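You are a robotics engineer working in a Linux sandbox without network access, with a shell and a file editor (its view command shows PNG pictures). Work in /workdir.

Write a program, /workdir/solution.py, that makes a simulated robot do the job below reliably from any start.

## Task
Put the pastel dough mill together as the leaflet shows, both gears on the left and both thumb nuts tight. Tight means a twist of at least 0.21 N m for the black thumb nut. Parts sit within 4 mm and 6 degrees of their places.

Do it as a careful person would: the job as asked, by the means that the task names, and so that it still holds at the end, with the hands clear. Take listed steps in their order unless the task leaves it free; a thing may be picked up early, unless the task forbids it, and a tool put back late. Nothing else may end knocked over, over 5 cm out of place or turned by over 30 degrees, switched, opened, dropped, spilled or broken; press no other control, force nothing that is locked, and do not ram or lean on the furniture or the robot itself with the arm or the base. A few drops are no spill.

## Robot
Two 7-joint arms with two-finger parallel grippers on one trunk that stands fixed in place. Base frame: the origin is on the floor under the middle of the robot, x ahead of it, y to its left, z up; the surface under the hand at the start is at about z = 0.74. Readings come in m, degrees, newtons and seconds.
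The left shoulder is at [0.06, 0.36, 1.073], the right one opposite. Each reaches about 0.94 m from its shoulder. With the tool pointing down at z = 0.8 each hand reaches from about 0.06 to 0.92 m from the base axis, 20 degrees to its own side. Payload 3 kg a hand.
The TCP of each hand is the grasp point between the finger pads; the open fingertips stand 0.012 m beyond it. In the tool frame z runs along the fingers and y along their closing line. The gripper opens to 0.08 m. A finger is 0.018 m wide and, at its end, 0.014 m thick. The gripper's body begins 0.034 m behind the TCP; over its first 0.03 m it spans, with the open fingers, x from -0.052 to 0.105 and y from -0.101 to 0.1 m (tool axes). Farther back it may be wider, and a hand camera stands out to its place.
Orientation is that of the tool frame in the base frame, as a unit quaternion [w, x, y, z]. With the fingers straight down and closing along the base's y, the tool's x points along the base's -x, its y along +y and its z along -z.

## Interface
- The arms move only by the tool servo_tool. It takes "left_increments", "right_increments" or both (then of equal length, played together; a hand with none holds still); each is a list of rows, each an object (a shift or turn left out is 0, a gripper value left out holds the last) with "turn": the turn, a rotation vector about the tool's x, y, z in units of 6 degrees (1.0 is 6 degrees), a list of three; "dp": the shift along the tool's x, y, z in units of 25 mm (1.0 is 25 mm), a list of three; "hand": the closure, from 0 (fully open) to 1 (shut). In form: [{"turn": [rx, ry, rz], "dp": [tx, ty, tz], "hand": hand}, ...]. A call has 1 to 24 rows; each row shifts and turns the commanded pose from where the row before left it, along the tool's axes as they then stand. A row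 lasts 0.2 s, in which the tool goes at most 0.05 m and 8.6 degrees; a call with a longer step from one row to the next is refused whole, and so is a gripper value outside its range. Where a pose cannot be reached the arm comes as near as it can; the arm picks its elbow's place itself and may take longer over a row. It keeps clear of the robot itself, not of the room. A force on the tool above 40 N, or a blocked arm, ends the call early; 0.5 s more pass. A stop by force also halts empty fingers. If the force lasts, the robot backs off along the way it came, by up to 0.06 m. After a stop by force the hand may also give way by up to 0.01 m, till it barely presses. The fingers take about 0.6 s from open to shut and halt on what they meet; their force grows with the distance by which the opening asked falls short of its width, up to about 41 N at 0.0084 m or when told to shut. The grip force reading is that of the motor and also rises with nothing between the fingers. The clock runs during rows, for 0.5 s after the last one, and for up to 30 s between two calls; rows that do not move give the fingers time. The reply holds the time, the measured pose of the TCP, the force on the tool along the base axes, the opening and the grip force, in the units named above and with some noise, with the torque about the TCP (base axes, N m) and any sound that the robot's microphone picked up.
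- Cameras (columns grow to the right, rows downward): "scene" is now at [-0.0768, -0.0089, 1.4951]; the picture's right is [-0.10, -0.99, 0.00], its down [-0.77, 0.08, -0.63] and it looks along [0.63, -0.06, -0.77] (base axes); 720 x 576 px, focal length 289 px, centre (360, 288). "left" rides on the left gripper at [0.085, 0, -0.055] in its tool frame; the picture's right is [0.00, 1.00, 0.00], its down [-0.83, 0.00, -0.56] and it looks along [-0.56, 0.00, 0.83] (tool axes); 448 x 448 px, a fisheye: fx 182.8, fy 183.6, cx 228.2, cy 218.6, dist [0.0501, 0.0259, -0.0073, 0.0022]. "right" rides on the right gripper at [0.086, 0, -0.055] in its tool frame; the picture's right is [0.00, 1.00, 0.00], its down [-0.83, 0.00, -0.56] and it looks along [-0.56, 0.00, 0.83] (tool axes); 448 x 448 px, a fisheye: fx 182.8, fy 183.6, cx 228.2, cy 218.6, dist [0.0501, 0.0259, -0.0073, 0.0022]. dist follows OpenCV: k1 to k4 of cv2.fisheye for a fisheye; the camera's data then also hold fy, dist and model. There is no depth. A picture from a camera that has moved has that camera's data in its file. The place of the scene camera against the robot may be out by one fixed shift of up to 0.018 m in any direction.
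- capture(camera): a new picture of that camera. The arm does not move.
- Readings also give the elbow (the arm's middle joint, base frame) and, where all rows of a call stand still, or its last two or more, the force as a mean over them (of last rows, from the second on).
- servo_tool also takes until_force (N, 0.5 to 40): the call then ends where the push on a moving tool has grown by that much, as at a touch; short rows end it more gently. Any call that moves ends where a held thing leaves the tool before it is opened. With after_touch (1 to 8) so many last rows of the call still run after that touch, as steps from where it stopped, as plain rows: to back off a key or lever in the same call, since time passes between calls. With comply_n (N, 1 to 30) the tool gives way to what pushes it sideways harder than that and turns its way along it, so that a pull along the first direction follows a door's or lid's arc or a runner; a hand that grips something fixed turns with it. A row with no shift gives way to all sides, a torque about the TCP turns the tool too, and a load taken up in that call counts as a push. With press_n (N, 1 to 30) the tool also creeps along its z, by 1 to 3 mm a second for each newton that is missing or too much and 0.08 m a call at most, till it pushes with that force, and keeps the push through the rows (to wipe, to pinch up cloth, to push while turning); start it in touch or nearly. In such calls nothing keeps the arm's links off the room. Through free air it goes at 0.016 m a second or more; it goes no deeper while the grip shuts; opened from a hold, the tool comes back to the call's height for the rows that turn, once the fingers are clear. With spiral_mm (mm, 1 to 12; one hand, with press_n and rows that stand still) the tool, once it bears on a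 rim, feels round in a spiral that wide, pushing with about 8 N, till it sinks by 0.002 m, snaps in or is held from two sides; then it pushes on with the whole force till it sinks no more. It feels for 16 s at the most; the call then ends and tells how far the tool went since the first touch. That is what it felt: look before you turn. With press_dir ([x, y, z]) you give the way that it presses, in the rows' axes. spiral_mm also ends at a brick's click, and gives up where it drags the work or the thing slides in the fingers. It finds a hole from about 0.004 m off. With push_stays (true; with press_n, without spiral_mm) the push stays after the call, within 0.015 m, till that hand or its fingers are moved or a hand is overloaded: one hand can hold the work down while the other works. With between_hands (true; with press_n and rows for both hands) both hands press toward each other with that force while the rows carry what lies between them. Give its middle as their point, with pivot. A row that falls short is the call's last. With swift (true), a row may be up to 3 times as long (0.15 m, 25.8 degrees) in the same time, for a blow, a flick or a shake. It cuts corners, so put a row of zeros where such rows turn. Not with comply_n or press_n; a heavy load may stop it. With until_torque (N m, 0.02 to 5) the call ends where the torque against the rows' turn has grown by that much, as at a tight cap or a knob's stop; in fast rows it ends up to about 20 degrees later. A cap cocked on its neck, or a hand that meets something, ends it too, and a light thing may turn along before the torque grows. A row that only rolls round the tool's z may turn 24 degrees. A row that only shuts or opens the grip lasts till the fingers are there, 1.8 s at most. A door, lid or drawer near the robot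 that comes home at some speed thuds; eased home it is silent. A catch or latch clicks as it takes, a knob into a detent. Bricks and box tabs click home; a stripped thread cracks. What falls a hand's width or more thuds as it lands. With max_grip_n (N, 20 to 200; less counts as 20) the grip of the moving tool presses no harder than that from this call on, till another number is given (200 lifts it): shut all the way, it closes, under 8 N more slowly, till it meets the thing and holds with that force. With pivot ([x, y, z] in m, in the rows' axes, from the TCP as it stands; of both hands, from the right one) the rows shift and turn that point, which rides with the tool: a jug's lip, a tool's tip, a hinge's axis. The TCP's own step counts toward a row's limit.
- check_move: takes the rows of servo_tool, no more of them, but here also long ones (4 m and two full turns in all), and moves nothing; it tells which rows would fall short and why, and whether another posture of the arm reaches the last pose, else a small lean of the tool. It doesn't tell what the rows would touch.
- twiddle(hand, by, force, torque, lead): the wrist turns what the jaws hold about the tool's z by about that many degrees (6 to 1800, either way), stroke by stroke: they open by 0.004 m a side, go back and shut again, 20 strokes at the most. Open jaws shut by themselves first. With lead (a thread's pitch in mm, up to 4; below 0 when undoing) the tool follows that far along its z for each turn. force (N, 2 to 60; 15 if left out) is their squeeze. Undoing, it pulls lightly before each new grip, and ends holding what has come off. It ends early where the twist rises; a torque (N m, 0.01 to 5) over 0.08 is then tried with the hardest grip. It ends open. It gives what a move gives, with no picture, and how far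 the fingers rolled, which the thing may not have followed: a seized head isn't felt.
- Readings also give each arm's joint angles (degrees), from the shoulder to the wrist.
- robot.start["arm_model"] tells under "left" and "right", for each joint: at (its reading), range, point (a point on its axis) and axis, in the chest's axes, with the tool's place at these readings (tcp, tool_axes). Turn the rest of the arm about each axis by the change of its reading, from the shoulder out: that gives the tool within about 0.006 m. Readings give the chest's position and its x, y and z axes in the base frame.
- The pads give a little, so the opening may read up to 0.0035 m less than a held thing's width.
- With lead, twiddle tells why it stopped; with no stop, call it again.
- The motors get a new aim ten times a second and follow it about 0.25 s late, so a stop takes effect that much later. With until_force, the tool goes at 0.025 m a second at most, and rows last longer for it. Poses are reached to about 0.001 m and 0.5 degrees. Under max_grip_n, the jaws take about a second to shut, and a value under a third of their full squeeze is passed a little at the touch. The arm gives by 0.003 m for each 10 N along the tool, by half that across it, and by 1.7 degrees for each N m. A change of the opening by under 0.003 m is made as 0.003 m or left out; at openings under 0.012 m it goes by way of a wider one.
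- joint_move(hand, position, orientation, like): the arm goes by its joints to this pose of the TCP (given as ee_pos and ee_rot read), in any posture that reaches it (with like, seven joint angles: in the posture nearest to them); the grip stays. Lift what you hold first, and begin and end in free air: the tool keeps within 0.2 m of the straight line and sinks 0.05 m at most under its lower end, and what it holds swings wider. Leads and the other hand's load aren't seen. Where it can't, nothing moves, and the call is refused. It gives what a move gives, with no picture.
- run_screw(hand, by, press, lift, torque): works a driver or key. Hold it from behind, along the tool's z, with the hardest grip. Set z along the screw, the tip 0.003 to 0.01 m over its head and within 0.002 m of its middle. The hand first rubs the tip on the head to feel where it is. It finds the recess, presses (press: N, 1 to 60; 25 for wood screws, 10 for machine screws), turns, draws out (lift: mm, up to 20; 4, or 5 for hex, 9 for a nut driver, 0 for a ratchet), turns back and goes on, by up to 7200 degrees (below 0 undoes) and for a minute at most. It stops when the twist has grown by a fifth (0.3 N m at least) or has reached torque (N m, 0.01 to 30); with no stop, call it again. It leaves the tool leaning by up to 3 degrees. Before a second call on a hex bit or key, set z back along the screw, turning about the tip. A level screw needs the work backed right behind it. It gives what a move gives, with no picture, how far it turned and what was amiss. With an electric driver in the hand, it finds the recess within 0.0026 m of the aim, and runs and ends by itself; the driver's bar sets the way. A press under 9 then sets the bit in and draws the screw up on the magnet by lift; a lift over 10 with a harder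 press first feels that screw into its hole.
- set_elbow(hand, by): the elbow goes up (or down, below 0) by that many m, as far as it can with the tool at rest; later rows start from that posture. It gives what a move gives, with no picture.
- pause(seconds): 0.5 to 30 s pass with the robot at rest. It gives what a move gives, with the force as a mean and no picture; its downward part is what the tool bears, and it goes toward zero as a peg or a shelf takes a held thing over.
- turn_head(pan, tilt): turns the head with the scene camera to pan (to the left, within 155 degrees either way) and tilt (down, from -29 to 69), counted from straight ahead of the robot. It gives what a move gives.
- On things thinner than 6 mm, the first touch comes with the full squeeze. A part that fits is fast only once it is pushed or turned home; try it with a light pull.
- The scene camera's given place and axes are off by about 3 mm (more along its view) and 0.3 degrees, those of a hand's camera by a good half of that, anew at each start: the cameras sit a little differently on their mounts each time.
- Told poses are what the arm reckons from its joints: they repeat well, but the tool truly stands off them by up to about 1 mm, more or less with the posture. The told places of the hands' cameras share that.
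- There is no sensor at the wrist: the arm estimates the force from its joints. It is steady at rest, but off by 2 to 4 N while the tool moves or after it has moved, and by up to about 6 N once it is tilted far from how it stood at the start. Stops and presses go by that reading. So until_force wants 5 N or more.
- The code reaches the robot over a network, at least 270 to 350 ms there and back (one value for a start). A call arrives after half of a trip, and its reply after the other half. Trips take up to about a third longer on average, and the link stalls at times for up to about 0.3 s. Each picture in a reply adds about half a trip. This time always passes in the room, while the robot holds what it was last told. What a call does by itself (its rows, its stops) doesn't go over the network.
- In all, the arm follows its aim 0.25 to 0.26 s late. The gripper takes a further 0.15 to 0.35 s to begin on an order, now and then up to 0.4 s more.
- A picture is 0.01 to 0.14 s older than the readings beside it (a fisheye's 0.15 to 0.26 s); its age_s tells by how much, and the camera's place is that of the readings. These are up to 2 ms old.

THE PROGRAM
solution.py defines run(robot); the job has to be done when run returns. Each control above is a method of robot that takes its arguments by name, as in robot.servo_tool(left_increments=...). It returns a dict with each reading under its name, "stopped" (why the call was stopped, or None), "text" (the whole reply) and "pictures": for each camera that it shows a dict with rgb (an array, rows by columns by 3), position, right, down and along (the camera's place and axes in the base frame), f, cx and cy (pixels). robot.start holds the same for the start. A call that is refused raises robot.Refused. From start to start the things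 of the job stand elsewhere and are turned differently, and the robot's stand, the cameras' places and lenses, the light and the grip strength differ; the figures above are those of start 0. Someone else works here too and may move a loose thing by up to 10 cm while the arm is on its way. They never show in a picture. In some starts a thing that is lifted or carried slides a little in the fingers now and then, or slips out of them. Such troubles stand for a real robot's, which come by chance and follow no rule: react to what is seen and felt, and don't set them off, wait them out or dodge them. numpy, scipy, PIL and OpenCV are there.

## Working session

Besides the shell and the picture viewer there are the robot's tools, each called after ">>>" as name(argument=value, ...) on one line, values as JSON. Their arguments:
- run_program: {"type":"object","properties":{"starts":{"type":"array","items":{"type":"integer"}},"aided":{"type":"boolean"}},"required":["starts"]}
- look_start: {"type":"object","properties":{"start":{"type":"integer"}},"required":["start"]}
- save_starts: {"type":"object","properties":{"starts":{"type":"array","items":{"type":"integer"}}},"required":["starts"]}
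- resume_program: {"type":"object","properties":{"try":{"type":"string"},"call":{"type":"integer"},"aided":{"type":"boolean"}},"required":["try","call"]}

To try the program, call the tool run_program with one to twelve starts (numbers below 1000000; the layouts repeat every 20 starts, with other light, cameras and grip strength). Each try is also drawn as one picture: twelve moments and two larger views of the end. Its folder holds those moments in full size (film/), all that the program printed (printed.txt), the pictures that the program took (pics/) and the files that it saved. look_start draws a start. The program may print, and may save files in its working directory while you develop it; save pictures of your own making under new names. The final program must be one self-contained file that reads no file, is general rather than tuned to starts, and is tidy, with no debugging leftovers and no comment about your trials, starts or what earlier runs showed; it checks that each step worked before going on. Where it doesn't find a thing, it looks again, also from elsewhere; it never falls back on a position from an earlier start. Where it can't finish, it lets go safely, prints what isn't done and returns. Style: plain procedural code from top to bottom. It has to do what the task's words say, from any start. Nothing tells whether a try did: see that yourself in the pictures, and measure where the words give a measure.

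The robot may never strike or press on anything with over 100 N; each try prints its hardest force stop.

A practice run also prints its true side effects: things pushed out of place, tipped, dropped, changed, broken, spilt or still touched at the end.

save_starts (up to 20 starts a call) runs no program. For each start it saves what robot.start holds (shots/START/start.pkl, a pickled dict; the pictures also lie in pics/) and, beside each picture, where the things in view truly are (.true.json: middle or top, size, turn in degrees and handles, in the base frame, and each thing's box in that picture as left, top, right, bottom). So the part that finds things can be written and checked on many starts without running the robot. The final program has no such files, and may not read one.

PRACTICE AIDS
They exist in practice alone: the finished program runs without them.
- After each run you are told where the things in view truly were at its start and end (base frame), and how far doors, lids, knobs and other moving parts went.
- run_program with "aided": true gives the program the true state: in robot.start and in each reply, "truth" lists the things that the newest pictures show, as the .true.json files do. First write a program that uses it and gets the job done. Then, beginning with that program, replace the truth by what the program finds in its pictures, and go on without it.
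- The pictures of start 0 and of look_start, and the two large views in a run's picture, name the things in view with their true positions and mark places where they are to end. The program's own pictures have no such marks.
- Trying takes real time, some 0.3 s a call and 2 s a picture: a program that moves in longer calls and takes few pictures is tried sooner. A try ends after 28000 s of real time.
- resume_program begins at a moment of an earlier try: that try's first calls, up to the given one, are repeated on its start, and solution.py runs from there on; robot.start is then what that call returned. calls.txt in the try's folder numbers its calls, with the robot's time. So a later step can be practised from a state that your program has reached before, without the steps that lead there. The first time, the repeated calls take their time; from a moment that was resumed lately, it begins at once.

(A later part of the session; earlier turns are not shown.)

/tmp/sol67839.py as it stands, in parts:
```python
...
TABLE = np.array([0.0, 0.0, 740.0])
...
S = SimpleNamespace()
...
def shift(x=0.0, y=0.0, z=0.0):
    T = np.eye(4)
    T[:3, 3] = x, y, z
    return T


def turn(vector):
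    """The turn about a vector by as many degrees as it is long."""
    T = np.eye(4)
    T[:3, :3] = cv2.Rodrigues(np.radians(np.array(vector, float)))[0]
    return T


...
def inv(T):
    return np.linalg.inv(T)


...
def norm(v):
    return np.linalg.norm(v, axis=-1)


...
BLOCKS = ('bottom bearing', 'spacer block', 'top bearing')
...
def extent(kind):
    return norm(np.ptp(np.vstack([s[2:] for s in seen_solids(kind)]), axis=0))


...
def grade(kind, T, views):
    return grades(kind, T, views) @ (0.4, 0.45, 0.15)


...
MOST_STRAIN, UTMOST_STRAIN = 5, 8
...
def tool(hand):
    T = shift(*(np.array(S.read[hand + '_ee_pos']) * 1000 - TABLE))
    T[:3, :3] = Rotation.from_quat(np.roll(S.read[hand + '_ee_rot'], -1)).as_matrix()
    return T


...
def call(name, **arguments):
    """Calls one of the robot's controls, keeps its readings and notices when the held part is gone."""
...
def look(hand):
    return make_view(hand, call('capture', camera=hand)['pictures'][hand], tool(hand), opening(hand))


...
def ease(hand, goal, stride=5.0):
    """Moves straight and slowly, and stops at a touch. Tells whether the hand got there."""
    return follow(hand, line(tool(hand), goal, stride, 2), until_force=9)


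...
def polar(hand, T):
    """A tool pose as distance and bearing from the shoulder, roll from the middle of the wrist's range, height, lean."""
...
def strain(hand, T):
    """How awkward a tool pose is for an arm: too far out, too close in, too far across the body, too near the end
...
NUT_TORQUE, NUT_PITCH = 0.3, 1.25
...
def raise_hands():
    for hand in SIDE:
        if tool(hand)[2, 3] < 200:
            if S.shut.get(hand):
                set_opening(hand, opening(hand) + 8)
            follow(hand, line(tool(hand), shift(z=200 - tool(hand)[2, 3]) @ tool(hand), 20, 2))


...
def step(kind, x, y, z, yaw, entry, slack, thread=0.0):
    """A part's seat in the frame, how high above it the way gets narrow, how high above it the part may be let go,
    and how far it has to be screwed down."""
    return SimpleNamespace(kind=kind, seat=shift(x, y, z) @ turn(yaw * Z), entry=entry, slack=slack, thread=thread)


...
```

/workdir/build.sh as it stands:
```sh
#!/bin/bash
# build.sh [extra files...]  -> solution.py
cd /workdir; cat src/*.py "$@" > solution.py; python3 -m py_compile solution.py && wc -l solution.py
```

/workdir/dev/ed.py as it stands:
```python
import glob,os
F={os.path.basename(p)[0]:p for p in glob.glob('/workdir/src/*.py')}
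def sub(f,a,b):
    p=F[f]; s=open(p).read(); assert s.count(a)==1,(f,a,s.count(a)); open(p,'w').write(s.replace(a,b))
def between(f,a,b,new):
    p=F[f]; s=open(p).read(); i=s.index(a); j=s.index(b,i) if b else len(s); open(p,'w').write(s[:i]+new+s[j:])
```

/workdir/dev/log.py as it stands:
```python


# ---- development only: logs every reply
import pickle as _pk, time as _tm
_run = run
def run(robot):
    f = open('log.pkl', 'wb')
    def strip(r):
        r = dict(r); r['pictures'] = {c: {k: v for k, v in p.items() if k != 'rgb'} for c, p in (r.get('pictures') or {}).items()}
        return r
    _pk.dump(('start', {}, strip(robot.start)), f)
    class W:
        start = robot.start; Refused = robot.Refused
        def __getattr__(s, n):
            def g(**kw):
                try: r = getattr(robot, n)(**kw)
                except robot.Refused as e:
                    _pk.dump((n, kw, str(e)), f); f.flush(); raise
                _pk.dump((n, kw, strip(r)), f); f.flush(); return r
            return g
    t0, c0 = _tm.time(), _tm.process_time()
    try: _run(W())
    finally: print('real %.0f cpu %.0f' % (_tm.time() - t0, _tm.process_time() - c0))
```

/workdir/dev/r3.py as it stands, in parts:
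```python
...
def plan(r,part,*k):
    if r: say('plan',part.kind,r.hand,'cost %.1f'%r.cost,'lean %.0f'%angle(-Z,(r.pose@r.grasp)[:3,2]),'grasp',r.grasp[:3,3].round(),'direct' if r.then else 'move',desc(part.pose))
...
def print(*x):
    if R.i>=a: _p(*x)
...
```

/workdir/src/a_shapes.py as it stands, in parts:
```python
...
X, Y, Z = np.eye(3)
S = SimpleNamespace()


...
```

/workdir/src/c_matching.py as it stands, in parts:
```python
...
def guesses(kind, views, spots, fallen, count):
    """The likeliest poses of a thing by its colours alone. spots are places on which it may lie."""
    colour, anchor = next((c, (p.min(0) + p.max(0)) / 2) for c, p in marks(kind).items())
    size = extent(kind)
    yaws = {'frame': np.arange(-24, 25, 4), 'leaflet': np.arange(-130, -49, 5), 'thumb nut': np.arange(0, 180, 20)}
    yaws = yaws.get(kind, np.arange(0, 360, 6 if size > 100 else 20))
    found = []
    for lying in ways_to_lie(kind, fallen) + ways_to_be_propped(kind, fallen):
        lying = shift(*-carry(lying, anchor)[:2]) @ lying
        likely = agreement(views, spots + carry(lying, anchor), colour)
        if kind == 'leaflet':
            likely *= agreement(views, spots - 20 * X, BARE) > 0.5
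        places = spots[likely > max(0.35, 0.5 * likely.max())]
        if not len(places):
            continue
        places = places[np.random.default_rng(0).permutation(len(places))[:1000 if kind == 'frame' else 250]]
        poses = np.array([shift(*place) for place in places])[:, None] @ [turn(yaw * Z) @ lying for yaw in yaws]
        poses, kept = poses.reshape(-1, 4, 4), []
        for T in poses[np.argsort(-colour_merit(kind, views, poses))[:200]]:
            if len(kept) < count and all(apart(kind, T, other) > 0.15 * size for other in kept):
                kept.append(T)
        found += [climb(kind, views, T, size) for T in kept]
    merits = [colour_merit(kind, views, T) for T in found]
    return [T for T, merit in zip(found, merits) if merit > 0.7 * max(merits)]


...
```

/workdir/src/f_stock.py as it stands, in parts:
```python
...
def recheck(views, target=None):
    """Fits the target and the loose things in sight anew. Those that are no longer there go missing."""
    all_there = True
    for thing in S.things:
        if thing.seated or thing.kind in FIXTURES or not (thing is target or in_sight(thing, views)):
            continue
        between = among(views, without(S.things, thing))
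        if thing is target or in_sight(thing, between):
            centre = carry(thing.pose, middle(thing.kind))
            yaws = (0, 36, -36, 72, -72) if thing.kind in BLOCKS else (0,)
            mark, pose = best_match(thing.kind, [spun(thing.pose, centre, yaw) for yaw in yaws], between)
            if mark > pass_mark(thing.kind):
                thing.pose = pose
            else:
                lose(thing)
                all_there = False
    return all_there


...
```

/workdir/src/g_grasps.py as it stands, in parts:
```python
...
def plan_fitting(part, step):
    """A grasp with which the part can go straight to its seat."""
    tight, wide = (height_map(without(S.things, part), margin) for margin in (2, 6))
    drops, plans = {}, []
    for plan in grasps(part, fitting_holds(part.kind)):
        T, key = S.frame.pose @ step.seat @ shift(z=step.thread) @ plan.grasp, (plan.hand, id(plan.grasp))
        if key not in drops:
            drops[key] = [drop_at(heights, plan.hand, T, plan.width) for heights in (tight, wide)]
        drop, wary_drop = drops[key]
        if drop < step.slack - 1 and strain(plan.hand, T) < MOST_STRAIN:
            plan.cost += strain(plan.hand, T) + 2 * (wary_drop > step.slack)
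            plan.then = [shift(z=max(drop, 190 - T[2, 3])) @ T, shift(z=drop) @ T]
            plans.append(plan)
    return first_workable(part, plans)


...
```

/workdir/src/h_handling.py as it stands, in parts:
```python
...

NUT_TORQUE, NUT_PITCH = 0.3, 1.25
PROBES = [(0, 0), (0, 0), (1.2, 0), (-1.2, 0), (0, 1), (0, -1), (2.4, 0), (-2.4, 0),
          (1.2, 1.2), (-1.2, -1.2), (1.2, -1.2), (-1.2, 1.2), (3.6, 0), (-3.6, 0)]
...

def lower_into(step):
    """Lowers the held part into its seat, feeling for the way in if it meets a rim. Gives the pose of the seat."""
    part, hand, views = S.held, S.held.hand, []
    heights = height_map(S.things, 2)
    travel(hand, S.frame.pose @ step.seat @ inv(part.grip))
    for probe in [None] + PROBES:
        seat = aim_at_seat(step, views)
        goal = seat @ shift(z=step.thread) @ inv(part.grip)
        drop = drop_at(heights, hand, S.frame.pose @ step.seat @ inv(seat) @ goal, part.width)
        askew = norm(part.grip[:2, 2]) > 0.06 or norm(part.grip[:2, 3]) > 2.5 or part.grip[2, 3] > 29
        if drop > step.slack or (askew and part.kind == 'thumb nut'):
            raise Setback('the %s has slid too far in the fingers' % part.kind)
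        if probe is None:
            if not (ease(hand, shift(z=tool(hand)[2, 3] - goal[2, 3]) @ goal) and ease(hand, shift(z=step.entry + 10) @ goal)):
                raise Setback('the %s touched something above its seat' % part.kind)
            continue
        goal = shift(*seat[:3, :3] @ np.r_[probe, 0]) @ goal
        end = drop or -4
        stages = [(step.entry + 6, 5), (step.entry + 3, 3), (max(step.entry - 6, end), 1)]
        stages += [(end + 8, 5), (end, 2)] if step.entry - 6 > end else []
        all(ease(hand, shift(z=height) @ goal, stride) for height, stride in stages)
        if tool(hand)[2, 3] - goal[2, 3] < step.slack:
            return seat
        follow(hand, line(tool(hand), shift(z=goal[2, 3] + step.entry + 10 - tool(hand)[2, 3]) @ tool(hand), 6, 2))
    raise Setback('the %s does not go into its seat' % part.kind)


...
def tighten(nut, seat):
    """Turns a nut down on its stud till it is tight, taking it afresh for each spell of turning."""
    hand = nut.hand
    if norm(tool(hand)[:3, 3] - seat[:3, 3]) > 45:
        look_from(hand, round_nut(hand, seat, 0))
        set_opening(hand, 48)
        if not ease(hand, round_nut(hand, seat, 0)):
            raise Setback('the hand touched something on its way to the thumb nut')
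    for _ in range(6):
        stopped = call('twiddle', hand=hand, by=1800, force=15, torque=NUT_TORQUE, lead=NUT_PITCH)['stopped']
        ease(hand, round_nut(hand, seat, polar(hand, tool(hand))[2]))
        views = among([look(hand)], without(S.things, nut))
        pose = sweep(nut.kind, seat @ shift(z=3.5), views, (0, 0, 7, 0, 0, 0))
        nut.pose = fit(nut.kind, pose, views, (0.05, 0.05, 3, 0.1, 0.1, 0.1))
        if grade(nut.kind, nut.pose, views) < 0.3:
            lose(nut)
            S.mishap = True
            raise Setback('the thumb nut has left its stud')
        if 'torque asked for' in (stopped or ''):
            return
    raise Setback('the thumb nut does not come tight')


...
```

>>> run_program(starts=[21,24,28,32], aided=true)

```text
start 21: the program ran to its end; ended at 227 s after 89 calls; force stops 1, the hardest at 45 N; side effects: none; picture: runs/019_start21/film.png
truly, at the start (base frame, m): flour pan middle [0.596, 0.276, 0.751], turned 98.0 degrees; bottom bearing middle [0.427, 0.25, 0.751], turned -124.0 degrees; bottom bearing middle [0.559, 0.124, 0.751], turned -72.0 degrees; hand wheel roller middle [0.747, -0.181, 0.769], turned 59.0 degrees; spacer block middle [0.724, -0.015, 0.761], turned -142.0 degrees; spacer block middle [0.618, 0.157, 0.761], turned 93.0 degrees; plain roller middle [0.543, -0.357, 0.78], turned -89.0 degrees; top bearing middle [0.516, 0.411, 0.761], turned 142.0 degrees; top bearing middle [0.5, 0.221, 0.761], turned 77.0 degrees; top plate middle [0.453, -0.076, 0.758], turned -84.0 degrees; black thumb nut middle [0.475, -0.219, 0.752], turned 86.0 degrees; black thumb nut middle [0.48, -0.31, 0.752], turned -69.0 degrees; roller rest middle [0.583, -0.363, 0.761], turned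 -89.0 degrees; wooden rest middle [0.453, -0.076, 0.747], turned -84.0 degrees; leaflet middle [0.955, 0.196, 0.873], turned -89.0 degrees
truly, at the end (base frame, m): flour pan middle [0.596, 0.276, 0.751], turned 98.0 degrees; bottom bearing middle [0.427, 0.25, 0.751], turned -124.0 degrees; bottom bearing middle [0.559, 0.124, 0.751], turned -72.0 degrees; hand wheel roller middle [0.747, -0.181, 0.769], turned 59.0 degrees; spacer block middle [0.724, -0.015, 0.761], turned -142.0 degrees; spacer block middle [0.618, 0.157, 0.761], turned 93.0 degrees; plain roller middle [0.543, -0.357, 0.78], turned -89.0 degrees; top bearing middle [0.516, 0.411, 0.761], turned 142.0 degrees; top bearing middle [0.5, 0.221, 0.761], turned 77.0 degrees; top plate middle [0.453, -0.076, 0.758], turned -84.0 degrees; black thumb nut middle [0.586, 0.025, 0.896], turned -6.0 degrees; black thumb nut middle [0.63, -0.125, 0.896], turned 139.0 degrees; wooden rest middle [0.453, -0.076, 0.747], turned -84.0 degrees; roller rest middle [0.583, -0.363, 0.761], turned -89.0 degrees
0 [-0.1  0.2  9.3] -> [0.  0.3 8.8] [-1.0, -1.7, -0.3] 12s stopped in row 2 (right hand): it sank and bears again, or is held from two sides; the commanded pose is now the measured one
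held back [0.  0.3 8.8]
left [([-0.2, 0.0, 20.6], 0)]
1.0 [ 1.2 -0.3  6.3] -> [ 0.2 -0.1  4.4] [-1.2, -2.4, 0.7] 6s stopped in row 2 (right hand): it sank and bears again, or is held from two sides; the commanded pose is now the measured one
1.6 [-0.3  0.3  8.9] -> [-0.7 -0.1  9.4] [6.7, 3.3, 5.7] 18s stops so far: 1, the hardest at 45 N
held back [-0.7 -0.1  9.5]
left [([-44.0, 149.6, 20.2], 0), ([-0.0, -0.4, 20.2], 0)]
real 249 cpu 26

start 24: the program ran to its end; ended at 234 s after 100 calls; force stops 0; side effects: none; picture: runs/019_start24/film.png
truly, at the start (base frame, m): flour pan middle [0.511, 0.312, 0.751], turned -130.0 degrees; bottom bearing middle [0.629, 0.053, 0.751], turned -97.0 degrees; bottom bearing middle [0.408, 0.21, 0.751], turned -28.0 degrees; hand wheel roller middle [0.677, -0.085, 0.769], turned 25.0 degrees; spacer block middle [0.285, -0.051, 0.761], turned 20.0 degrees; spacer block middle [0.627, 0.407, 0.761], turned -89.0 degrees; plain roller middle [0.431, -0.277, 0.78], turned -88.0 degrees; top bearing middle [0.344, 0.215, 0.761], turned 79.0 degrees; top bearing middle [0.337, 0.281, 0.761], turned 119.0 degrees; top plate middle [0.374, 0.045, 0.758], turned -108.0 degrees; black thumb nut middle [0.398, -0.144, 0.752], turned -172.0 degrees; black thumb nut middle [0.308, -0.134, 0.752], turned -136.0 degrees; leaflet middle [0.815, 0.24, 0.873], turned -97.0 degrees; roller rest middle [0.471, -0.282, 0.761], turned -88.0 degrees
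truly, at the end (base frame, m): flour pan middle [0.511, 0.312, 0.751], turned -130.0 degrees; bottom bearing middle [0.629, 0.053, 0.751], turned -97.0 degrees; bottom bearing middle [0.408, 0.21, 0.751], turned -28.0 degrees; hand wheel roller middle [0.677, -0.085, 0.769], turned 25.0 degrees; spacer block middle [0.285, -0.051, 0.761], turned 20.0 degrees; spacer block middle [0.627, 0.407, 0.761], turned -89.0 degrees; plain roller middle [0.431, -0.277, 0.78], turned -88.0 degrees; top bearing middle [0.344, 0.215, 0.761], turned 79.0 degrees; top bearing middle [0.337, 0.281, 0.761], turned 119.0 degrees; top plate middle [0.374, 0.045, 0.758], turned -108.0 degrees; black thumb nut middle [0.486, 0.075, 0.896], turned 18.0 degrees; black thumb nut middle [0.53, -0.075, 0.896], turned 122.0 degrees; wooden rest middle [0.374, 0.045, 0.747], turned -108.0 degrees; roller rest middle [0.471, -0.282, 0.761], turned -88.0 degrees; leaflet middle [0.815, 0.24, 0.873], turned -97.0 degrees
0 [-0.5  0.6  9.4] -> [-0.3  0.6  9.4] [0.4, 0.3, -0.9] 6s stopped in row 2 (left hand): it sank and bears again, or is held from two sides; the commanded pose is now the measured one
0.8 [-0.3  0.8 10. ] -> [0.7 0.6 9.8] [0.6, 1.0, 0.9] 6s stopped in row 2 (left hand): it sank and bears again, or is held from two sides; the commanded pose is now the measured one
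held back [0.7 0.6 9.8]
left [([-0.2, 0.1, 20.9], 0)]
1.0 [-0.9  0.   9.9] -> [-0.7  0.1  9.7] [0.0, 1.9, 0.1] 6s stopped in row 2 (left hand): it sank and bears again, or is held from two sides; the commanded pose is now the measured one
1.6 [-0.  -0.1  9.5] -> [ 0.2 -0.5  9.1] [0.1, 0.1, -0.3] 5s stopped in row 2 (left hand): it sank and bears again, or is held from two sides; the commanded pose is now the measured one
0.4 [ 0.1 -0.4  9. ] -> [-0.2 -0.4  8.1] [-1.1, 0.5, 0.8] 10s stopped in row 2 (left hand): it sank and bears again, or is held from two sides; the commanded pose is now the measured one
held back [ 0.  -0.5  8. ]
left [([-43.7, 149.7, 20.3], 0), ([0.3, -0.3, 20.3], 0)]
real 255 cpu 26

start 28: the program crashed; ended at 216 s after 86 calls; force stops 0; side effects: ps nut1 is still touched; picture: runs/019_start28/film.png
truly, at the start (base frame, m): flour pan middle [0.736, 0.403, 0.751], turned -37.0 degrees; bottom bearing middle [0.616, 0.481, 0.751], turned 93.0 degrees; bottom bearing middle [0.738, -0.03, 0.751], turned 34.0 degrees; hand wheel roller middle [0.712, -0.195, 0.78], turned -83.0 degrees; spacer block middle [0.411, 0.235, 0.761], turned 51.0 degrees; spacer block middle [0.59, 0.225, 0.761], turned -147.0 degrees; plain roller middle [0.629, -0.182, 0.78], turned -83.0 degrees; top bearing middle [0.66, 0.228, 0.761], turned -53.0 degrees; top bearing middle [0.427, 0.334, 0.761], turned -80.0 degrees; top plate middle [0.439, 0.024, 0.758], turned -80.0 degrees; black thumb nut middle [0.511, -0.149, 0.752], turned 81.0 degrees; black thumb nut middle [0.458, -0.239, 0.752], turned 72.0 degrees; roller rest middle [0.67, -0.184, 0.761], turned -83.0 degrees; wooden rest middle [0.439, 0.024, 0.747], turned -80.0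 degrees
truly, at the end (base frame, m): flour pan middle [0.736, 0.403, 0.751], turned -37.0 degrees; bottom bearing middle [0.616, 0.481, 0.751], turned 93.0 degrees; bottom bearing middle [0.738, -0.03, 0.751], turned 34.0 degrees; hand wheel roller middle [0.712, -0.195, 0.78], turned -83.0 degrees; spacer block middle [0.411, 0.235, 0.761], turned 51.0 degrees; spacer block middle [0.59, 0.225, 0.761], turned -147.0 degrees; plain roller middle [0.629, -0.182, 0.78], turned -83.0 degrees; top bearing middle [0.66, 0.228, 0.761], turned -53.0 degrees; top bearing middle [0.427, 0.334, 0.761], turned -80.0 degrees; top plate middle [0.439, 0.024, 0.758], turned -80.0 degrees; black thumb nut middle [0.586, 0.125, 0.896], turned -54.0 degrees; black thumb nut middle [0.63, -0.025, 0.896], turned -73.0 degrees; roller rest middle [0.67, -0.184, 0.761], turned -83.0 degrees; wooden rest middle [0.439, 0.024, 0.747], turned -80.0 degrees; leaflet middle [0.937, 0.263, 0.873], turned -96.0 degrees
0 [-0.3  0.1  8.6] -> [-0.1  0.1  8.6] [0.0, -1.6, -1.5] 5s stopped in row 2 (left hand): it sank and bears again, or is held from two sides; the commanded pose is now the measured one
0.8 [-0.1 -0.   8.8] -> [-0.  -0.   8.8] [1.2, 0.0, -0.4] 5s stopped in row 2 (left hand): it sank and bears again, or is held from two sides; the commanded pose is now the measured one
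held back [ 0.  -0.   9.1]
left [([0.7, 1.1, 19.3], 0)]
real 235 cpu 26
Traceback (most recent call last):
  File "solution.py", line 1538, in run
    try: _run(W())
         ~~~~^^^^^
  File "solution.py", line 1503, in run
    print(size, first, '->', rel(), S.read[hand + '_wrist_force'], '%.0fs' % (S.read['clock'] - t0), r['text'].split('head pan')[1].split('\n', 1)[1][:150].replace('\n', '|'))
                                                                                                     ~~~~~~~~~~~~~~~~~~~~~~~~~~~~~~~~~~~~~~~~~~~~~^^^
IndexError: list index out of range

start 32: the program ran to its end; ended at 266 s after 115 calls; force stops 0; side effects: none; picture: runs/019_start32/film.png
truly, at the start (base frame, m): flour pan middle [0.46, 0.236, 0.751], turned 28.0 degrees; bottom bearing middle [0.484, 0.141, 0.751], turned -35.0 degrees; bottom bearing middle [0.338, 0.105, 0.751], turned -53.0 degrees; hand wheel roller middle [0.677, -0.348, 0.769], turned 66.0 degrees; spacer block middle [0.252, 0.102, 0.761], turned -43.0 degrees; spacer block middle [0.327, 0.245, 0.761], turned 24.0 degrees; plain roller middle [0.389, -0.315, 0.78], turned -91.0 degrees; top bearing middle [0.582, 0.122, 0.761], turned 91.0 degrees; top bearing middle [0.3, 0.312, 0.761], turned -81.0 degrees; top plate middle [0.287, -0.075, 0.758], turned -108.0 degrees; black thumb nut middle [0.272, -0.323, 0.752], turned 102.0 degrees; black thumb nut middle [0.317, -0.236, 0.752], turned 13.0 degrees; leaflet middle [0.766, 0.14, 0.873], turned -86.0 degrees; roller rest middle [0.429, -0.322, 0.761], turned -91.0 degrees
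truly, at the end (base frame, m): flour pan middle [0.46, 0.236, 0.751], turned 28.0 degrees; bottom bearing middle [0.484, 0.141, 0.751], turned -35.0 degrees; bottom bearing middle [0.338, 0.105, 0.751], turned -53.0 degrees; hand wheel roller middle [0.677, -0.348, 0.769], turned 66.0 degrees; spacer block middle [0.252, 0.102, 0.761], turned -43.0 degrees; spacer block middle [0.327, 0.245, 0.761], turned 24.0 degrees; plain roller middle [0.389, -0.315, 0.78], turned -91.0 degrees; top bearing middle [0.582, 0.122, 0.761], turned 91.0 degrees; top bearing middle [0.3, 0.312, 0.761], turned -81.0 degrees; top plate middle [0.287, -0.075, 0.758], turned -108.0 degrees; black thumb nut middle [0.48, -0.125, 0.896], turned -15.0 degrees; black thumb nut middle [0.436, 0.025, 0.896], turned -166.0 degrees; roller rest middle [0.429, -0.322, 0.761], turned -91.0 degrees; wooden rest middle [0.287, -0.075, 0.747], turned -108.0 degrees; leaflet middle [0.766, 0.14, 0.873], turned -86.0 degrees
0 [ 0.4  0.2 10.2] -> [ 0.6  0.1 10.2] [-0.5, -1.6, -0.3] 5s stopped in row 2 (left hand): it sank and bears again, or is held from two sides; the commanded pose is now the measured one
0.8 [0.2 0.2 9.8] -> [0.3 0.1 9.7] [-0.3, -0.6, -1.5] 5s stopped in row 2 (left hand): it sank and bears again, or is held from two sides; the commanded pose is now the measured one
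1.3 [0.5 0.3 8.8] -> [0.5 0.4 8.8] [-0.2, -1.7, -0.8] 5s stopped in row 2 (left hand): it sank and bears again, or is held from two sides; the commanded pose is now the measured one
2 [-1.5 -0.4  9.8] -> [-0.3 -0.   8.8] [-1.2, -0.8, -0.3] 7s stopped in row 2 (left hand): it sank and bears again, or is held from two sides; the commanded pose is now the measured one
left [([-0.5, -0.1, 20.8], 0)]
1.0 [ 1.1 -0.2  9.5] -> [ 1.1 -0.   5.3] [-1.4, 0.8, -0.5] 8s stopped in row 2 (left hand): it sank and bears again, or is held from two sides; the commanded pose is now the measured one
1.6 [ 1.  -0.3  7.9] -> [ 1.  -0.3  7.8] [0.3, -1.1, -0.9] 6s stopped in row 2 (left hand): it sank and bears again, or is held from two sides; the commanded pose is now the measured one
0.4 [ 0.2 -0.2  7.7] -> [ 0.2 -0.3  7.7] [0.0, -0.3, 0.0] 5s stopped in row 2 (left hand): it sank and bears again, or is held from two sides; the commanded pose is now the measured one
1.3 [ 0.3 -0.1 10.5] -> [ 0.2 -0.1 10.5] [-1.1, -1.4, 1.3] 5s stopped in row 2 (left hand): it sank and bears again, or is held from two sides; the commanded pose is now the measured one
left [([-0.0, -0.5, 20.3], 0), ([-44.0, 149.5, 20.3], 0)]
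real 315 cpu 26
```

```bash
cd /workdir; python3 - <<'EOF'
exec(open('/workdir/dev/ed.py').read())
sub('h','''def lower_into(step):
''','''def start_thread(hand):
    """Turns the held nut a little under a light push. Tells whether it then withstands a light pull."""
    call('servo_tool', **{hand + '_increments': [{'turn': [0, 0, 1.5]}] * 6}, press_n=5)
    return not ease(hand, shift(z=5) @ tool(hand), 1)


def lower_into(step):
''')
sub('h',"        if tool(hand)[2, 3] - goal[2, 3] < step.slack:\n","        if tool(hand)[2, 3] - goal[2, 3] < step.slack and (not step.thread or start_thread(hand)):\n")
sub('h',"        if grade(nut.kind, nut.pose, views) < 0.3:\n","        if 'hold nothing' in stopped or grade(nut.kind, nut.pose, views) < 0.3:\n")
sub('h',"lead=NUT_PITCH)['stopped']\n","lead=NUT_PITCH)['stopped'] or ''\n")
sub('h',"if 'torque asked for' in (stopped or ''):","if 'torque asked for' in stopped:")
sub('c',", 'thumb nut': np.arange(0, 180, 20)}","}")
EOF
cat > dev/h_nut.py <<'EOF'


# ---- development only: sets a nut on a stud with aim errors
STEPS = STEPS[-2:]
_aim, _st, _rng, _n = aim_at_seat, start_thread, [], [0]
def aim_at_seat(step, views):
    if not _rng: _rng.append(np.random.default_rng(int(S.robot.start['left_ee_pos'][0] * 1e4)))
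    size = {1: _rng[0].uniform(1.5, 3), 2: _rng[0].uniform(0.7, 1.6)}.get(len(views), 0)
    a = _rng[0].uniform(0, 6.3); S.size = size
    S.seat = _aim(step, views); return S.seat @ shift(size * np.cos(a), size * np.sin(a))
def start_thread(hand):
    rel = lambda: (inv(S.seat) @ tool(hand) @ S.held.grip)[:3, 3].round(1)
    first = rel(); r = _st(hand)
    print('%.1f' % S.size, first, r, rel(), S.read[hand + '_wrist_force'], 'roll %.0f' % polar(hand, tool(hand))[2])
    return r
def tighten(nut, seat):
    call('pause', seconds=1); look(nut.hand)
    print('left', [((np.array(t['centre']) * 1000 - TABLE - seat[:3, 3]).round(1).tolist(), t['tilt']) for t in S.read['truth'] if 'nut' in t['name'] and norm(np.array(t['centre']) * 1000 - TABLE - seat[:3, 3]) < 60])
def check_seat(part, seat):
    part.seated = True; raise_hands()
EOF
./build.sh dev/h_nut.py dev/log.py
```

```text
1524 solution.py
```

>>> run_program(starts=[21,24,28,32,33,35,36,38], aided=true)

```text
start 21: the program ran to its end; ended at 265 s after 120 calls; force stops 1, the hardest at 48 N; side effects: none; picture: runs/020_start21/film.png
truly, at the start (base frame, m): flour pan middle [0.596, 0.276, 0.751], turned 98.0 degrees; bottom bearing middle [0.427, 0.25, 0.751], turned -124.0 degrees; bottom bearing middle [0.559, 0.124, 0.751], turned -72.0 degrees; hand wheel roller middle [0.747, -0.181, 0.769], turned 59.0 degrees; spacer block middle [0.724, -0.015, 0.761], turned -142.0 degrees; spacer block middle [0.618, 0.157, 0.761], turned 93.0 degrees; plain roller middle [0.543, -0.357, 0.78], turned -89.0 degrees; top bearing middle [0.516, 0.411, 0.761], turned 142.0 degrees; top bearing middle [0.5, 0.221, 0.761], turned 77.0 degrees; top plate middle [0.453, -0.076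, 0.758], turned -84.0 degrees; black thumb nut middle [0.475, -0.219, 0.752], turned 86.0 degrees; black thumb nut middle [0.48, -0.31, 0.752], turned -69.0 degrees; roller rest middle [0.583, -0.363, 0.761], turned -89.0 degrees; wooden rest middle [0.453, -0.076, 0.747], turned -84.0 degrees; leaflet middle [0.955, 0.196, 0.873], turned -89.0 degrees
truly, at the end (base frame, m): flour pan middle [0.596, 0.276, 0.751], turned 98.0 degrees; bottom bearing middle [0.427, 0.25, 0.751], turned -124.0 degrees; bottom bearing middle [0.559, 0.124, 0.751], turned -72.0 degrees; hand wheel roller middle [0.747, -0.181, 0.769], turned 59.0 degrees; spacer block middle [0.724, -0.015, 0.761], turned -142.0 degrees; spacer block middle [0.618, 0.157, 0.761], turned 93.0 degrees; plain roller middle [0.543, -0.357, 0.78], turned -89.0 degrees; top bearing middle [0.516, 0.411, 0.761], turned 142.0 degrees; top bearing middle [0.5, 0.221, 0.761], turned 77.0 degrees; top plate middle [0.453, -0.076, 0.758], turned -84.0 degrees; black thumb nut middle [0.586, 0.025, 0.896], turned 111.0 degrees; black thumb nut middle [0.63, -0.125, 0.896], turned 52.0 degrees
3.0 [-3.  -0.4  9.4] True [-1.9  1.8  8.2] [2.1, 2.1, -0.2] roll 44
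left [([2.5, 0.6, 19.5], 0)]
1.8 [-1.8  0.2  9.7] False [-0.9  1.6  9.5] [-0.2, -1.0, -5.8] roll -121
0.8 [-1.9  0.8  9.8] False [-0.   1.9  9.5] [1.4, -0.3, -1.4] roll -147
0.0 [-2.5 -0.3 10.6] False [-1.3  1.6 10.1] [5.2, 2.4, -4.8] roll -121
0.0 [-2.2 -0.1 10.3] False [-1.   1.6 10.2] [-2.3, 2.0, -4.8] roll -121
At 230 s, the thumb nut has turned in the fingers.
At 234 s, the right arm was held up on its way.
At 237 s, the thumb nut slipped out of the fingers.
left [([0.5, 0.3, 20.3], 0)]
The mill is together.
real 316 cpu 33

start 24: the program ran to its end; ended at 194 s after 86 calls; force stops 0; side effects: none; picture: runs/020_start24/film.png
truly, at the start (base frame, m): flour pan middle [0.511, 0.312, 0.751], turned -130.0 degrees; bottom bearing middle [0.629, 0.053, 0.751], turned -97.0 degrees; bottom bearing middle [0.408, 0.21, 0.751], turned -28.0 degrees; hand wheel roller middle [0.677, -0.085, 0.769], turned 25.0 degrees; spacer block middle [0.285, -0.051, 0.761], turned 20.0 degrees; spacer block middle [0.627, 0.407, 0.761], turned -89.0 degrees; plain roller middle [0.431, -0.277, 0.78], turned -88.0 degrees; top bearing middle [0.344, 0.215, 0.761], turned 79.0 degrees; top bearing middle [0.337, 0.281, 0.761], turned 119.0 degrees; top plate middle [0.374, 0.045, 0.758], turned -108.0 degrees; black thumb nut middle [0.398, -0.144, 0.752], turned -172.0 degrees; black thumb nut middle [0.308, -0.134, 0.752], turned -136.0 degrees; leaflet middle [0.815, 0.24, 0.873], turned -97.0 degrees; roller rest middle [0.471, -0.282, 0.761], turned -88.0 degrees
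truly, at the end (base frame, m): flour pan middle [0.511, 0.312, 0.751], turned -130.0 degrees; bottom bearing middle [0.629, 0.053, 0.751], turned -97.0 degrees; bottom bearing middle [0.408, 0.21, 0.751], turned -28.0 degrees; hand wheel roller middle [0.677, -0.085, 0.769], turned 25.0 degrees; spacer block middle [0.285, -0.051, 0.761], turned 20.0 degrees; spacer block middle [0.627, 0.407, 0.761], turned -89.0 degrees; plain roller middle [0.431, -0.277, 0.78], turned -88.0 degrees; top bearing middle [0.344, 0.215, 0.761], turned 79.0 degrees; top bearing middle [0.337, 0.281, 0.761], turned 119.0 degrees; top plate middle [0.374, 0.045, 0.758], turned -108.0 degrees; black thumb nut middle [0.486, 0.075, 0.896], turned 154.0 degrees; black thumb nut middle [0.53, -0.075, 0.896], turned 55.0 degrees
2.7 [-0.8  2.8  9.6] True [-0.8  1.2  9.2] [-0.5, -0.2, 1.0] roll -155
left [([1.1, -2.5, 19.5], 0)]
2.8 [ 0.5  2.4 10.2] True [-0.   0.7 10.1] [1.3, -2.7, 0.2] roll -146
left [([-0.2, -3.0, 20.0], 0)]
The mill is together.
real 225 cpu 27

start 28: the program ran to its end; ended at 745 s after 288 calls; force stops 0; side effects: none; picture: runs/020_start28/film.png
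truly, at the start (base frame, m): flour pan middle [0.736, 0.403, 0.751], turned -37.0 degrees; bottom bearing middle [0.616, 0.481, 0.751], turned 93.0 degrees; bottom bearing middle [0.738, -0.03, 0.751], turned 34.0 degrees; hand wheel roller middle [0.712, -0.195, 0.78], turned -83.0 degrees; spacer block middle [0.411, 0.235, 0.761], turned 51.0 degrees; spacer block middle [0.59, 0.225, 0.761], turned -147.0 degrees; plain roller middle [0.629, -0.182, 0.78], turned -83.0 degrees; top bearing middle [0.66, 0.228, 0.761], turned -53.0 degrees; top bearing middle [0.427, 0.334, 0.761], turned -80.0 degrees; top plate middle [0.439, 0.024, 0.758], turned -80.0 degrees; black thumb nut middle [0.511, -0.149, 0.752], turned 81.0 degrees; black thumb nut middle [0.458, -0.239, 0.752], turned 72.0 degrees; roller rest middle [0.67, -0.184, 0.761], turned -83.0 degrees; wooden rest middle [0.439, 0.024, 0.747], turned -80.0 degrees
truly, at the end (base frame, m): flour pan middle [0.736, 0.403, 0.751], turned -37.0 degrees; bottom bearing middle [0.616, 0.481, 0.751], turned 93.0 degrees; bottom bearing middle [0.78, -0.4, 0.751], turned 90.0 degrees; hand wheel roller middle [0.621, -0.435, 0.769], turned -90.0 degrees; spacer block middle [0.411, 0.235, 0.761], turned 51.0 degrees; spacer block middle [0.56, 0.32, 0.761], turned 180.0 degrees; plain roller middle [0.514, -0.316, 0.76], turned -88.0 degrees; top bearing middle [0.62, 0.321, 0.761], turned 0.0 degrees; top bearing middle [0.427, 0.334, 0.761], turned -80.0 degrees; top plate middle [0.52, 0.46, 0.744], turned -90.0 degrees; black thumb nut middle [0.593, 0.06, 0.762], turned 3.0 degrees; black thumb nut middle [0.586, 0.125, 0.896], turned -163.0 degrees
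At 124 s, the thumb nut slipped out of the fingers.
2.0 [0.9 0.3 9.1] False [ 0.7 -0.7  9. ] [-2.5, -5.9, -2.5] roll -142
1.5 [ 0.9 -0.2  8.5] True [ 0.3 -0.8  8.3] [-3.5, -8.0, -8.3] roll -173
left [([-1.2, 1.1, 19.9], 0)]
At 580 s, no thumb nut can be got hold of.
At 607 s, no thumb nut can be got hold of.
At 627 s, no thumb nut can be got hold of.
At 648 s, no thumb nut can be got hold of.
At 668 s, no thumb nut can be got hold of.
At 688 s, no thumb nut can be got hold of.
At 709 s, no thumb nut can be got hold of.
At 729 s, no thumb nut can be got hold of.
Not done: thumb nut
real 789 cpu 174

start 32: the program ran to its end; ended at 388 s after 177 calls; force stops 0; side effects: none; picture: runs/020_start32/film.png
truly, at the start (base frame, m): flour pan middle [0.46, 0.236, 0.751], turned 28.0 degrees; bottom bearing middle [0.484, 0.141, 0.751], turned -35.0 degrees; bottom bearing middle [0.338, 0.105, 0.751], turned -53.0 degrees; hand wheel roller middle [0.677, -0.348, 0.769], turned 66.0 degrees; spacer block middle [0.252, 0.102, 0.761], turned -43.0 degrees; spacer block middle [0.327, 0.245, 0.761], turned 24.0 degrees; plain roller middle [0.389, -0.315, 0.78], turned -91.0 degrees; top bearing middle [0.582, 0.122, 0.761], turned 91.0 degrees; top bearing middle [0.3, 0.312, 0.761], turned -81.0 degrees; top plate middle [0.287, -0.075, 0.758], turned -108.0 degrees; black thumb nut middle [0.272, -0.323, 0.752], turned 102.0 degrees; black thumb nut middle [0.317, -0.236, 0.752], turned 13.0 degrees; leaflet middle [0.766, 0.14, 0.873], turned -86.0 degrees; roller rest middle [0.429, -0.322, 0.761], turned -91.0 degrees
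truly, at the end (base frame, m): flour pan middle [0.46, 0.236, 0.751], turned 28.0 degrees; bottom bearing middle [0.484, 0.141, 0.751], turned -35.0 degrees; bottom bearing middle [0.338, 0.105, 0.751], turned -53.0 degrees; hand wheel roller middle [0.677, -0.348, 0.769], turned 66.0 degrees; spacer block middle [0.252, 0.102, 0.761], turned -43.0 degrees; spacer block middle [0.327, 0.245, 0.761], turned 24.0 degrees; plain roller middle [0.389, -0.315, 0.78], turned -91.0 degrees; top bearing middle [0.582, 0.122, 0.761], turned 91.0 degrees; top bearing middle [0.3, 0.312, 0.761], turned -81.0 degrees; top plate middle [0.287, -0.075, 0.758], turned -108.0 degrees; black thumb nut middle [0.48, -0.125, 0.896], turned 81.0 degrees; black thumb nut middle [0.436, 0.025, 0.896], turned -130.0 degrees; roller rest middle [0.429, -0.322, 0.761], turned -91.0 degrees
2.3 [-0.  -2.2 10.6] False [ 0.3 -1.9 12.9] [-0.1, 0.6, -0.8] roll 33
0.9 [-0.2 -0.  10.1] False [-0.2 -0.1 10.1] [-4.2, 0.6, -7.6] roll 33
At 162 s, the thumb nut slipped out of the fingers.
left [([-0.1, -0.1, 20.3], 0)]
1.8 [-1.6  0.8  9.2] False [-2.3  1.1 11.4] [-1.3, -2.0, -1.6] roll -140
0.8 [-1.1 -0.2 10. ] False [-1.6  0.1 12.3] [-0.4, -0.5, -0.1] roll -139
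0.0 [ 1.7 -0.1  9.6] False [ 1.4 -0.4 11.6] [-0.9, -0.3, -0.8] roll -140
0.0 [-1.3 -0.5  9.4] False [-2.5  0.6 12.6] [-0.1, -1.0, -1.7] roll -140
0.0 [0.1 1.6 8.9] False [1.2 1.1 8.9] [2.4, 0.7, -4.8] roll -140
0.0 [ 0.2 -0.7 10.5] False [-0.3 -0.5 13.1] [-1.2, -1.3, -0.5] roll -140
0.0 [ 2.7 -0.2 10.5] False [ 2.4  0.2 13.2] [1.1, -1.6, -0.9] roll -140
0.0 [ 1.  -0.7  9.6] True [ 0.3 -1.3  9.3] [0.3, -0.3, 0.0] roll -140
left [([0.6, 0.1, 20.4], 0)]
The mill is together.
real 413 cpu 32

start 33: the program ran to its end; ended at 208 s after 93 calls; force stops 0; side effects: none; picture: runs/020_start33/film.png
truly, at the start (base frame, m): flour pan middle [0.507, 0.357, 0.751], turned 90.0 degrees; bottom bearing middle [0.686, -0.1, 0.751], turned 62.0 degrees; bottom bearing middle [0.363, 0.146, 0.751], turned 68.0 degrees; hand wheel roller middle [0.67, -0.267, 0.769], turned 75.0 degrees; spacer block middle [0.557, 0.186, 0.761], turned 114.0 degrees; spacer block middle [0.531, 0.105, 0.761], turned 158.0 degrees; plain roller middle [0.466, -0.322, 0.78], turned -81.0 degrees; top bearing middle [0.339, 0.05, 0.761], turned 14.0 degrees; top bearing middle [0.643, 0.068, 0.761], turned 53.0 degrees; top plate middle [0.419, -0.05, 0.758], turned -100.0 degrees; black thumb nut middle [0.39, -0.355, 0.752], turned -52.0 degrees; black thumb nut middle [0.369, -0.436, 0.752], turned -137.0 degrees; roller rest middle [0.506, -0.322, 0.761], turned -81.0 degrees; leaflet middle [0.801, 0.213, 0.873], turned -92.0 degrees; wooden rest middle [0.419, -0.05, 0.747], turned -100.0 degrees
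truly, at the end (base frame, m): flour pan middle [0.507, 0.357, 0.751], turned 90.0 degrees; bottom bearing middle [0.686, -0.1, 0.751], turned 62.0 degrees; bottom bearing middle [0.363, 0.146, 0.751], turned 68.0 degrees; hand wheel roller middle [0.67, -0.267, 0.769], turned 75.0 degrees; spacer block middle [0.557, 0.186, 0.761], turned 114.0 degrees; spacer block middle [0.531, 0.105, 0.761], turned 158.0 degrees; plain roller middle [0.466, -0.322, 0.78], turned -81.0 degrees; top bearing middle [0.339, 0.05, 0.761], turned 14.0 degrees; top bearing middle [0.643, 0.068, 0.761], turned 53.0 degrees; top plate middle [0.419, -0.05, 0.758], turned -100.0 degrees; black thumb nut middle [0.536, -0.025, 0.896], turned 74.0 degrees; black thumb nut middle [0.58, -0.175, 0.896], turned -161.0 degrees
2.2 [-2.2 -1.5  9.5] True [-1.2  1.2  9.5] [0.8, 5.3, 0.3] roll 46
left [([0.9, 1.9, 19.5], 0)]
1.4 [-1.2  0.1  8. ] True [-0.7  1.   7.8] [0.4, -0.8, 0.6] roll 61
left [([0.8, -0.6, 20.3], 0)]
The mill is together.
real 245 cpu 26

start 35: the program ran to its end; ended at 198 s after 85 calls; force stops 0; side effects: none; picture: runs/020_start35/film.png
truly, at the start (base frame, m): flour pan middle [0.559, 0.28, 0.751], turned 174.0 degrees; bottom bearing middle [0.564, 0.111, 0.751], turned 130.0 degrees; bottom bearing middle [0.425, 0.214, 0.751], turned -146.0 degrees; hand wheel roller middle [0.722, -0.333, 0.773], turned -155.0 degrees; spacer block middle [0.673, 0.204, 0.761], turned -132.0 degrees; spacer block middle [0.361, 0.284, 0.761], turned -46.0 degrees; plain roller middle [0.562, -0.374, 0.78], turned -69.0 degrees; top bearing middle [0.463, 0.116, 0.761], turned -46.0 degrees; top bearing middle [0.395, 0.126, 0.761], turned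 110.0 degrees; top plate middle [0.39, -0.059, 0.758], turned -80.0 degrees; black thumb nut middle [0.45, -0.233, 0.752], turned -92.0 degrees; black thumb nut middle [0.432, -0.42, 0.752], turned -24.0 degrees; wooden rest middle [0.39, -0.059, 0.747], turned -80.0 degrees; roller rest middle [0.602, -0.366, 0.761], turned -69.0 degrees
truly, at the end (base frame, m): flour pan middle [0.559, 0.28, 0.751], turned 174.0 degrees; bottom bearing middle [0.564, 0.111, 0.751], turned 130.0 degrees; bottom bearing middle [0.425, 0.214, 0.751], turned -146.0 degrees; hand wheel roller middle [0.722, -0.333, 0.773], turned -155.0 degrees; spacer block middle [0.673, 0.204, 0.761], turned -132.0 degrees; spacer block middle [0.361, 0.284, 0.761], turned -46.0 degrees; plain roller middle [0.562, -0.374, 0.78], turned -69.0 degrees; top bearing middle [0.463, 0.116, 0.761], turned -46.0 degrees; top bearing middle [0.395, 0.126, 0.761], turned 110.0 degrees; top plate middle [0.39, -0.059, 0.758], turned -80.0 degrees; black thumb nut middle [0.536, 0.025, 0.896], turned -70.0 degrees; black thumb nut middle [0.58, -0.125, 0.896], turned 73.0 degrees
2.6 [-1.9  2.2  9. ] True [-1.3  1.1  8.9] [-1.0, 0.3, -0.1] roll 42
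left [([0.8, -1.4, 19.5], 0)]
2.0 [ 0.3 -0.1  9.8] True [ 0.1 -0.6  9.6] [-5.4, -3.4, 0.2] roll 57
left [([-1.9, -0.3, 20.4], 0)]
The mill is together.
real 229 cpu 26

start 36: the program ran to its end; ended at 228 s after 99 calls; force stops 0; side effects: none; picture: runs/020_start36/film.png
truly, at the start (base frame, m): flour pan middle [0.577, 0.296, 0.751], turned 121.0 degrees; bottom bearing middle [0.386, 0.367, 0.751], turned -107.0 degrees; bottom bearing middle [0.449, 0.443, 0.751], turned 163.0 degrees; hand wheel roller middle [0.561, 0.051, 0.769], turned 94.0 degrees; spacer block middle [0.313, 0.28, 0.761], turned -45.0 degrees; spacer block middle [0.374, 0.285, 0.761], turned -133.0 degrees; plain roller middle [0.42, -0.243, 0.78], turned -91.0 degrees; top bearing middle [0.318, 0.23, 0.761], turned -75.0 degrees; top bearing middle [0.334, 0.436, 0.761], turned 73.0 degrees; top plate middle [0.307, 0.036, 0.758], turned -109.0 degrees; black thumb nut middle [0.264, -0.154, 0.752], turned 116.0 degrees; black thumb nut middle [0.304, -0.224, 0.752], turned 50.0 degrees; leaflet middle [0.756, 0.342, 0.873], turned -91.0 degrees; roller rest middle [0.46, -0.25, 0.761], turned -91.0 degrees; wooden rest middle [0.307, 0.036, 0.747], turned -109.0 degrees
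truly, at the end (base frame, m): flour pan middle [0.577, 0.296, 0.751], turned 121.0 degrees; bottom bearing middle [0.386, 0.367, 0.751], turned -107.0 degrees; bottom bearing middle [0.449, 0.443, 0.751], turned 163.0 degrees; hand wheel roller middle [0.561, 0.051, 0.769], turned 94.0 degrees; spacer block middle [0.313, 0.28, 0.761], turned -45.0 degrees; spacer block middle [0.374, 0.285, 0.761], turned -133.0 degrees; plain roller middle [0.42, -0.243, 0.78], turned -91.0 degrees; top bearing middle [0.318, 0.23, 0.761], turned -75.0 degrees; top bearing middle [0.334, 0.436, 0.761], turned 73.0 degrees; top plate middle [0.307, 0.036, 0.758], turned -109.0 degrees; black thumb nut middle [0.436, 0.125, 0.896], turned 53.0 degrees; black thumb nut middle [0.48, -0.025, 0.896], turned 149.0 degrees
2.2 [0.3 0.3 9.7] True [ 0.1 -0.4  9.4] [0.4, 0.4, 0.5] roll -157
left [([-0.4, -2.1, 19.3], 0)]
1.5 [-0.  -0.  10.2] False [ 0.1 -0.3 10. ] [1.3, 2.4, -7.1] roll 34
At 189 s, the thumb nut has slid too far in the fingers.
At 193 s, the thumb nut slipped out of the fingers.
left [([0.2, 0.1, 20.0], 0)]
The mill is together.
real 260 cpu 30

start 38: the program ran to its end; ended at 293 s after 128 calls; force stops 0; side effects: none; picture: runs/020_start38/film.png
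truly, at the start (base frame, m): flour pan middle [0.582, 0.177, 0.751], turned -120.0 degrees; bottom bearing middle [0.603, -0.11, 0.751], turned 123.0 degrees; bottom bearing middle [0.565, 0.002, 0.751], turned -71.0 degrees; hand wheel roller middle [0.676, -0.247, 0.769], turned -9.0 degrees; spacer block middle [0.474, 0.26, 0.761], turned 88.0 degrees; spacer block middle [0.345, 0.106, 0.761], turned 132.0 degrees; plain roller middle [0.401, -0.261, 0.78], turned -87.0 degrees; top bearing middle [0.342, 0.254, 0.761], turned 175.0 degrees; top bearing middle [0.409, 0.265, 0.761], turned -9.0 degrees; top plate middle [0.286, -0.035, 0.758], turned -110.0 degrees; black thumb nut middle [0.323, -0.254, 0.752], turned 86.0 degrees; black thumb nut middle [0.318, -0.381, 0.752], turned -91.0 degrees; leaflet middle [0.761, 0.24, 0.873], turned -93.0 degrees; roller rest middle [0.441, -0.265, 0.761], turned -87.0 degrees
truly, at the end (base frame, m): flour pan middle [0.582, 0.177, 0.751], turned -120.0 degrees; bottom bearing middle [0.603, -0.11, 0.751], turned 123.0 degrees; bottom bearing middle [0.565, 0.002, 0.751], turned -71.0 degrees; hand wheel roller middle [0.676, -0.247, 0.769], turned -9.0 degrees; spacer block middle [0.474, 0.26, 0.761], turned 88.0 degrees; spacer block middle [0.345, 0.106, 0.761], turned 132.0 degrees; plain roller middle [0.401, -0.261, 0.78], turned -87.0 degrees; top bearing middle [0.342, 0.254, 0.761], turned 175.0 degrees; top bearing middle [0.409, 0.265, 0.761], turned -9.0 degrees; top plate middle [0.286, -0.035, 0.758], turned -110.0 degrees; black thumb nut middle [0.436, 0.025, 0.896], turned -128.0 degrees; black thumb nut middle [0.48, -0.125, 0.896], turned 105.0 degrees
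1.7 [-0.5  0.2 10. ] True [-0.5  0.3  9.8] [-0.6, -0.1, -1.3] roll 33
left [([1.0, -0.3, 21.0], 0)]
2.4 [-1.1  2.3  9.6] False [-1.3  2.6 12. ] [-0.3, 0.7, -1.7] roll 51
1.3 [ 1.3  0.3 10.4] False [ 0.9 -1.1 10.4] [1.3, 1.6, -6.5] roll 52
At 262 s, the thumb nut has slid too far in the fingers.
At 266 s, the thumb nut slipped out of the fingers.
left [([-0.2, 0.2, 20.3], 0)]
The mill is together.
real 336 cpu 36
```

```bash
cd /workdir; grep -n "start_thread" -A4 src/h_handling.py | head -20; python3 - <<'EOF'
exec(open('/workdir/dev/ed.py').read())
between('h','def start_thread(hand):','def lower_into','''def start_thread(hand):
    """Turns the held nut a little under a light push. Tells whether it then withstands a light pull."""
    height = tool(hand)[2, 3]
    call('servo_tool', **{hand + '_increments': [{'turn': [0, 0, FIRST_TURN / 36]}] * 6}, press_n=5)
    ease(hand, shift(z=7) @ tool(hand), 1)
    return tool(hand)[2, 3] < height + 2


''')
sub('h',"NUT_TORQUE, NUT_PITCH = 0.3, 1.25\n","")
sub('a',"S = SimpleNamespace()\n","NUT_TORQUE, NUT_PITCH, FIRST_TURN = 0.3, 1.25, 54\nS = SimpleNamespace()\n")
sub('g','''        if drop < step.slack - 1 and strain(plan.hand, T) < MOST_STRAIN:
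            plan.cost += strain(plan.hand, T) + 2 * (wary_drop > step.slack)
''','''        effort = max(strain(plan.hand, T @ turn(roll * Z)) for roll in {0, FIRST_TURN * bool(step.thread)})
        if drop < step.slack - 1 and effort < MOST_STRAIN:
            plan.cost += effort + 2 * (wary_drop > step.slack)
''')
sub('f','''            yaws = (0, 36, -36, 72, -72) if thing.kind in BLOCKS else (0,)
''','''            yaws = (0, 36, -36, 72, -72) if extent(thing.kind) < 100 else (0,)
''')
EOF
./build.sh dev/h_nut.py dev/log.py
```

```text
105:def start_thread(hand):
106-    """Turns the held nut a little under a light push. Tells whether it then withstands a light pull."""
107-    call('servo_tool', **{hand + '_increments': [{'turn': [0, 0, 1.5]}] * 6}, press_n=5)
108-    return not ease(hand, shift(z=5) @ tool(hand), 1)
109-
--
132:        if tool(hand)[2, 3] - goal[2, 3] < step.slack and (not step.thread or start_thread(hand)):
133-            return seat
134-        follow(hand, line(tool(hand), shift(z=goal[2, 3] + step.entry + 10 - tool(hand)[2, 3]) @ tool(hand), 6, 2))
135-    raise Setback('the %s does not go into its seat' % part.kind)
136-
1527 solution.py
```

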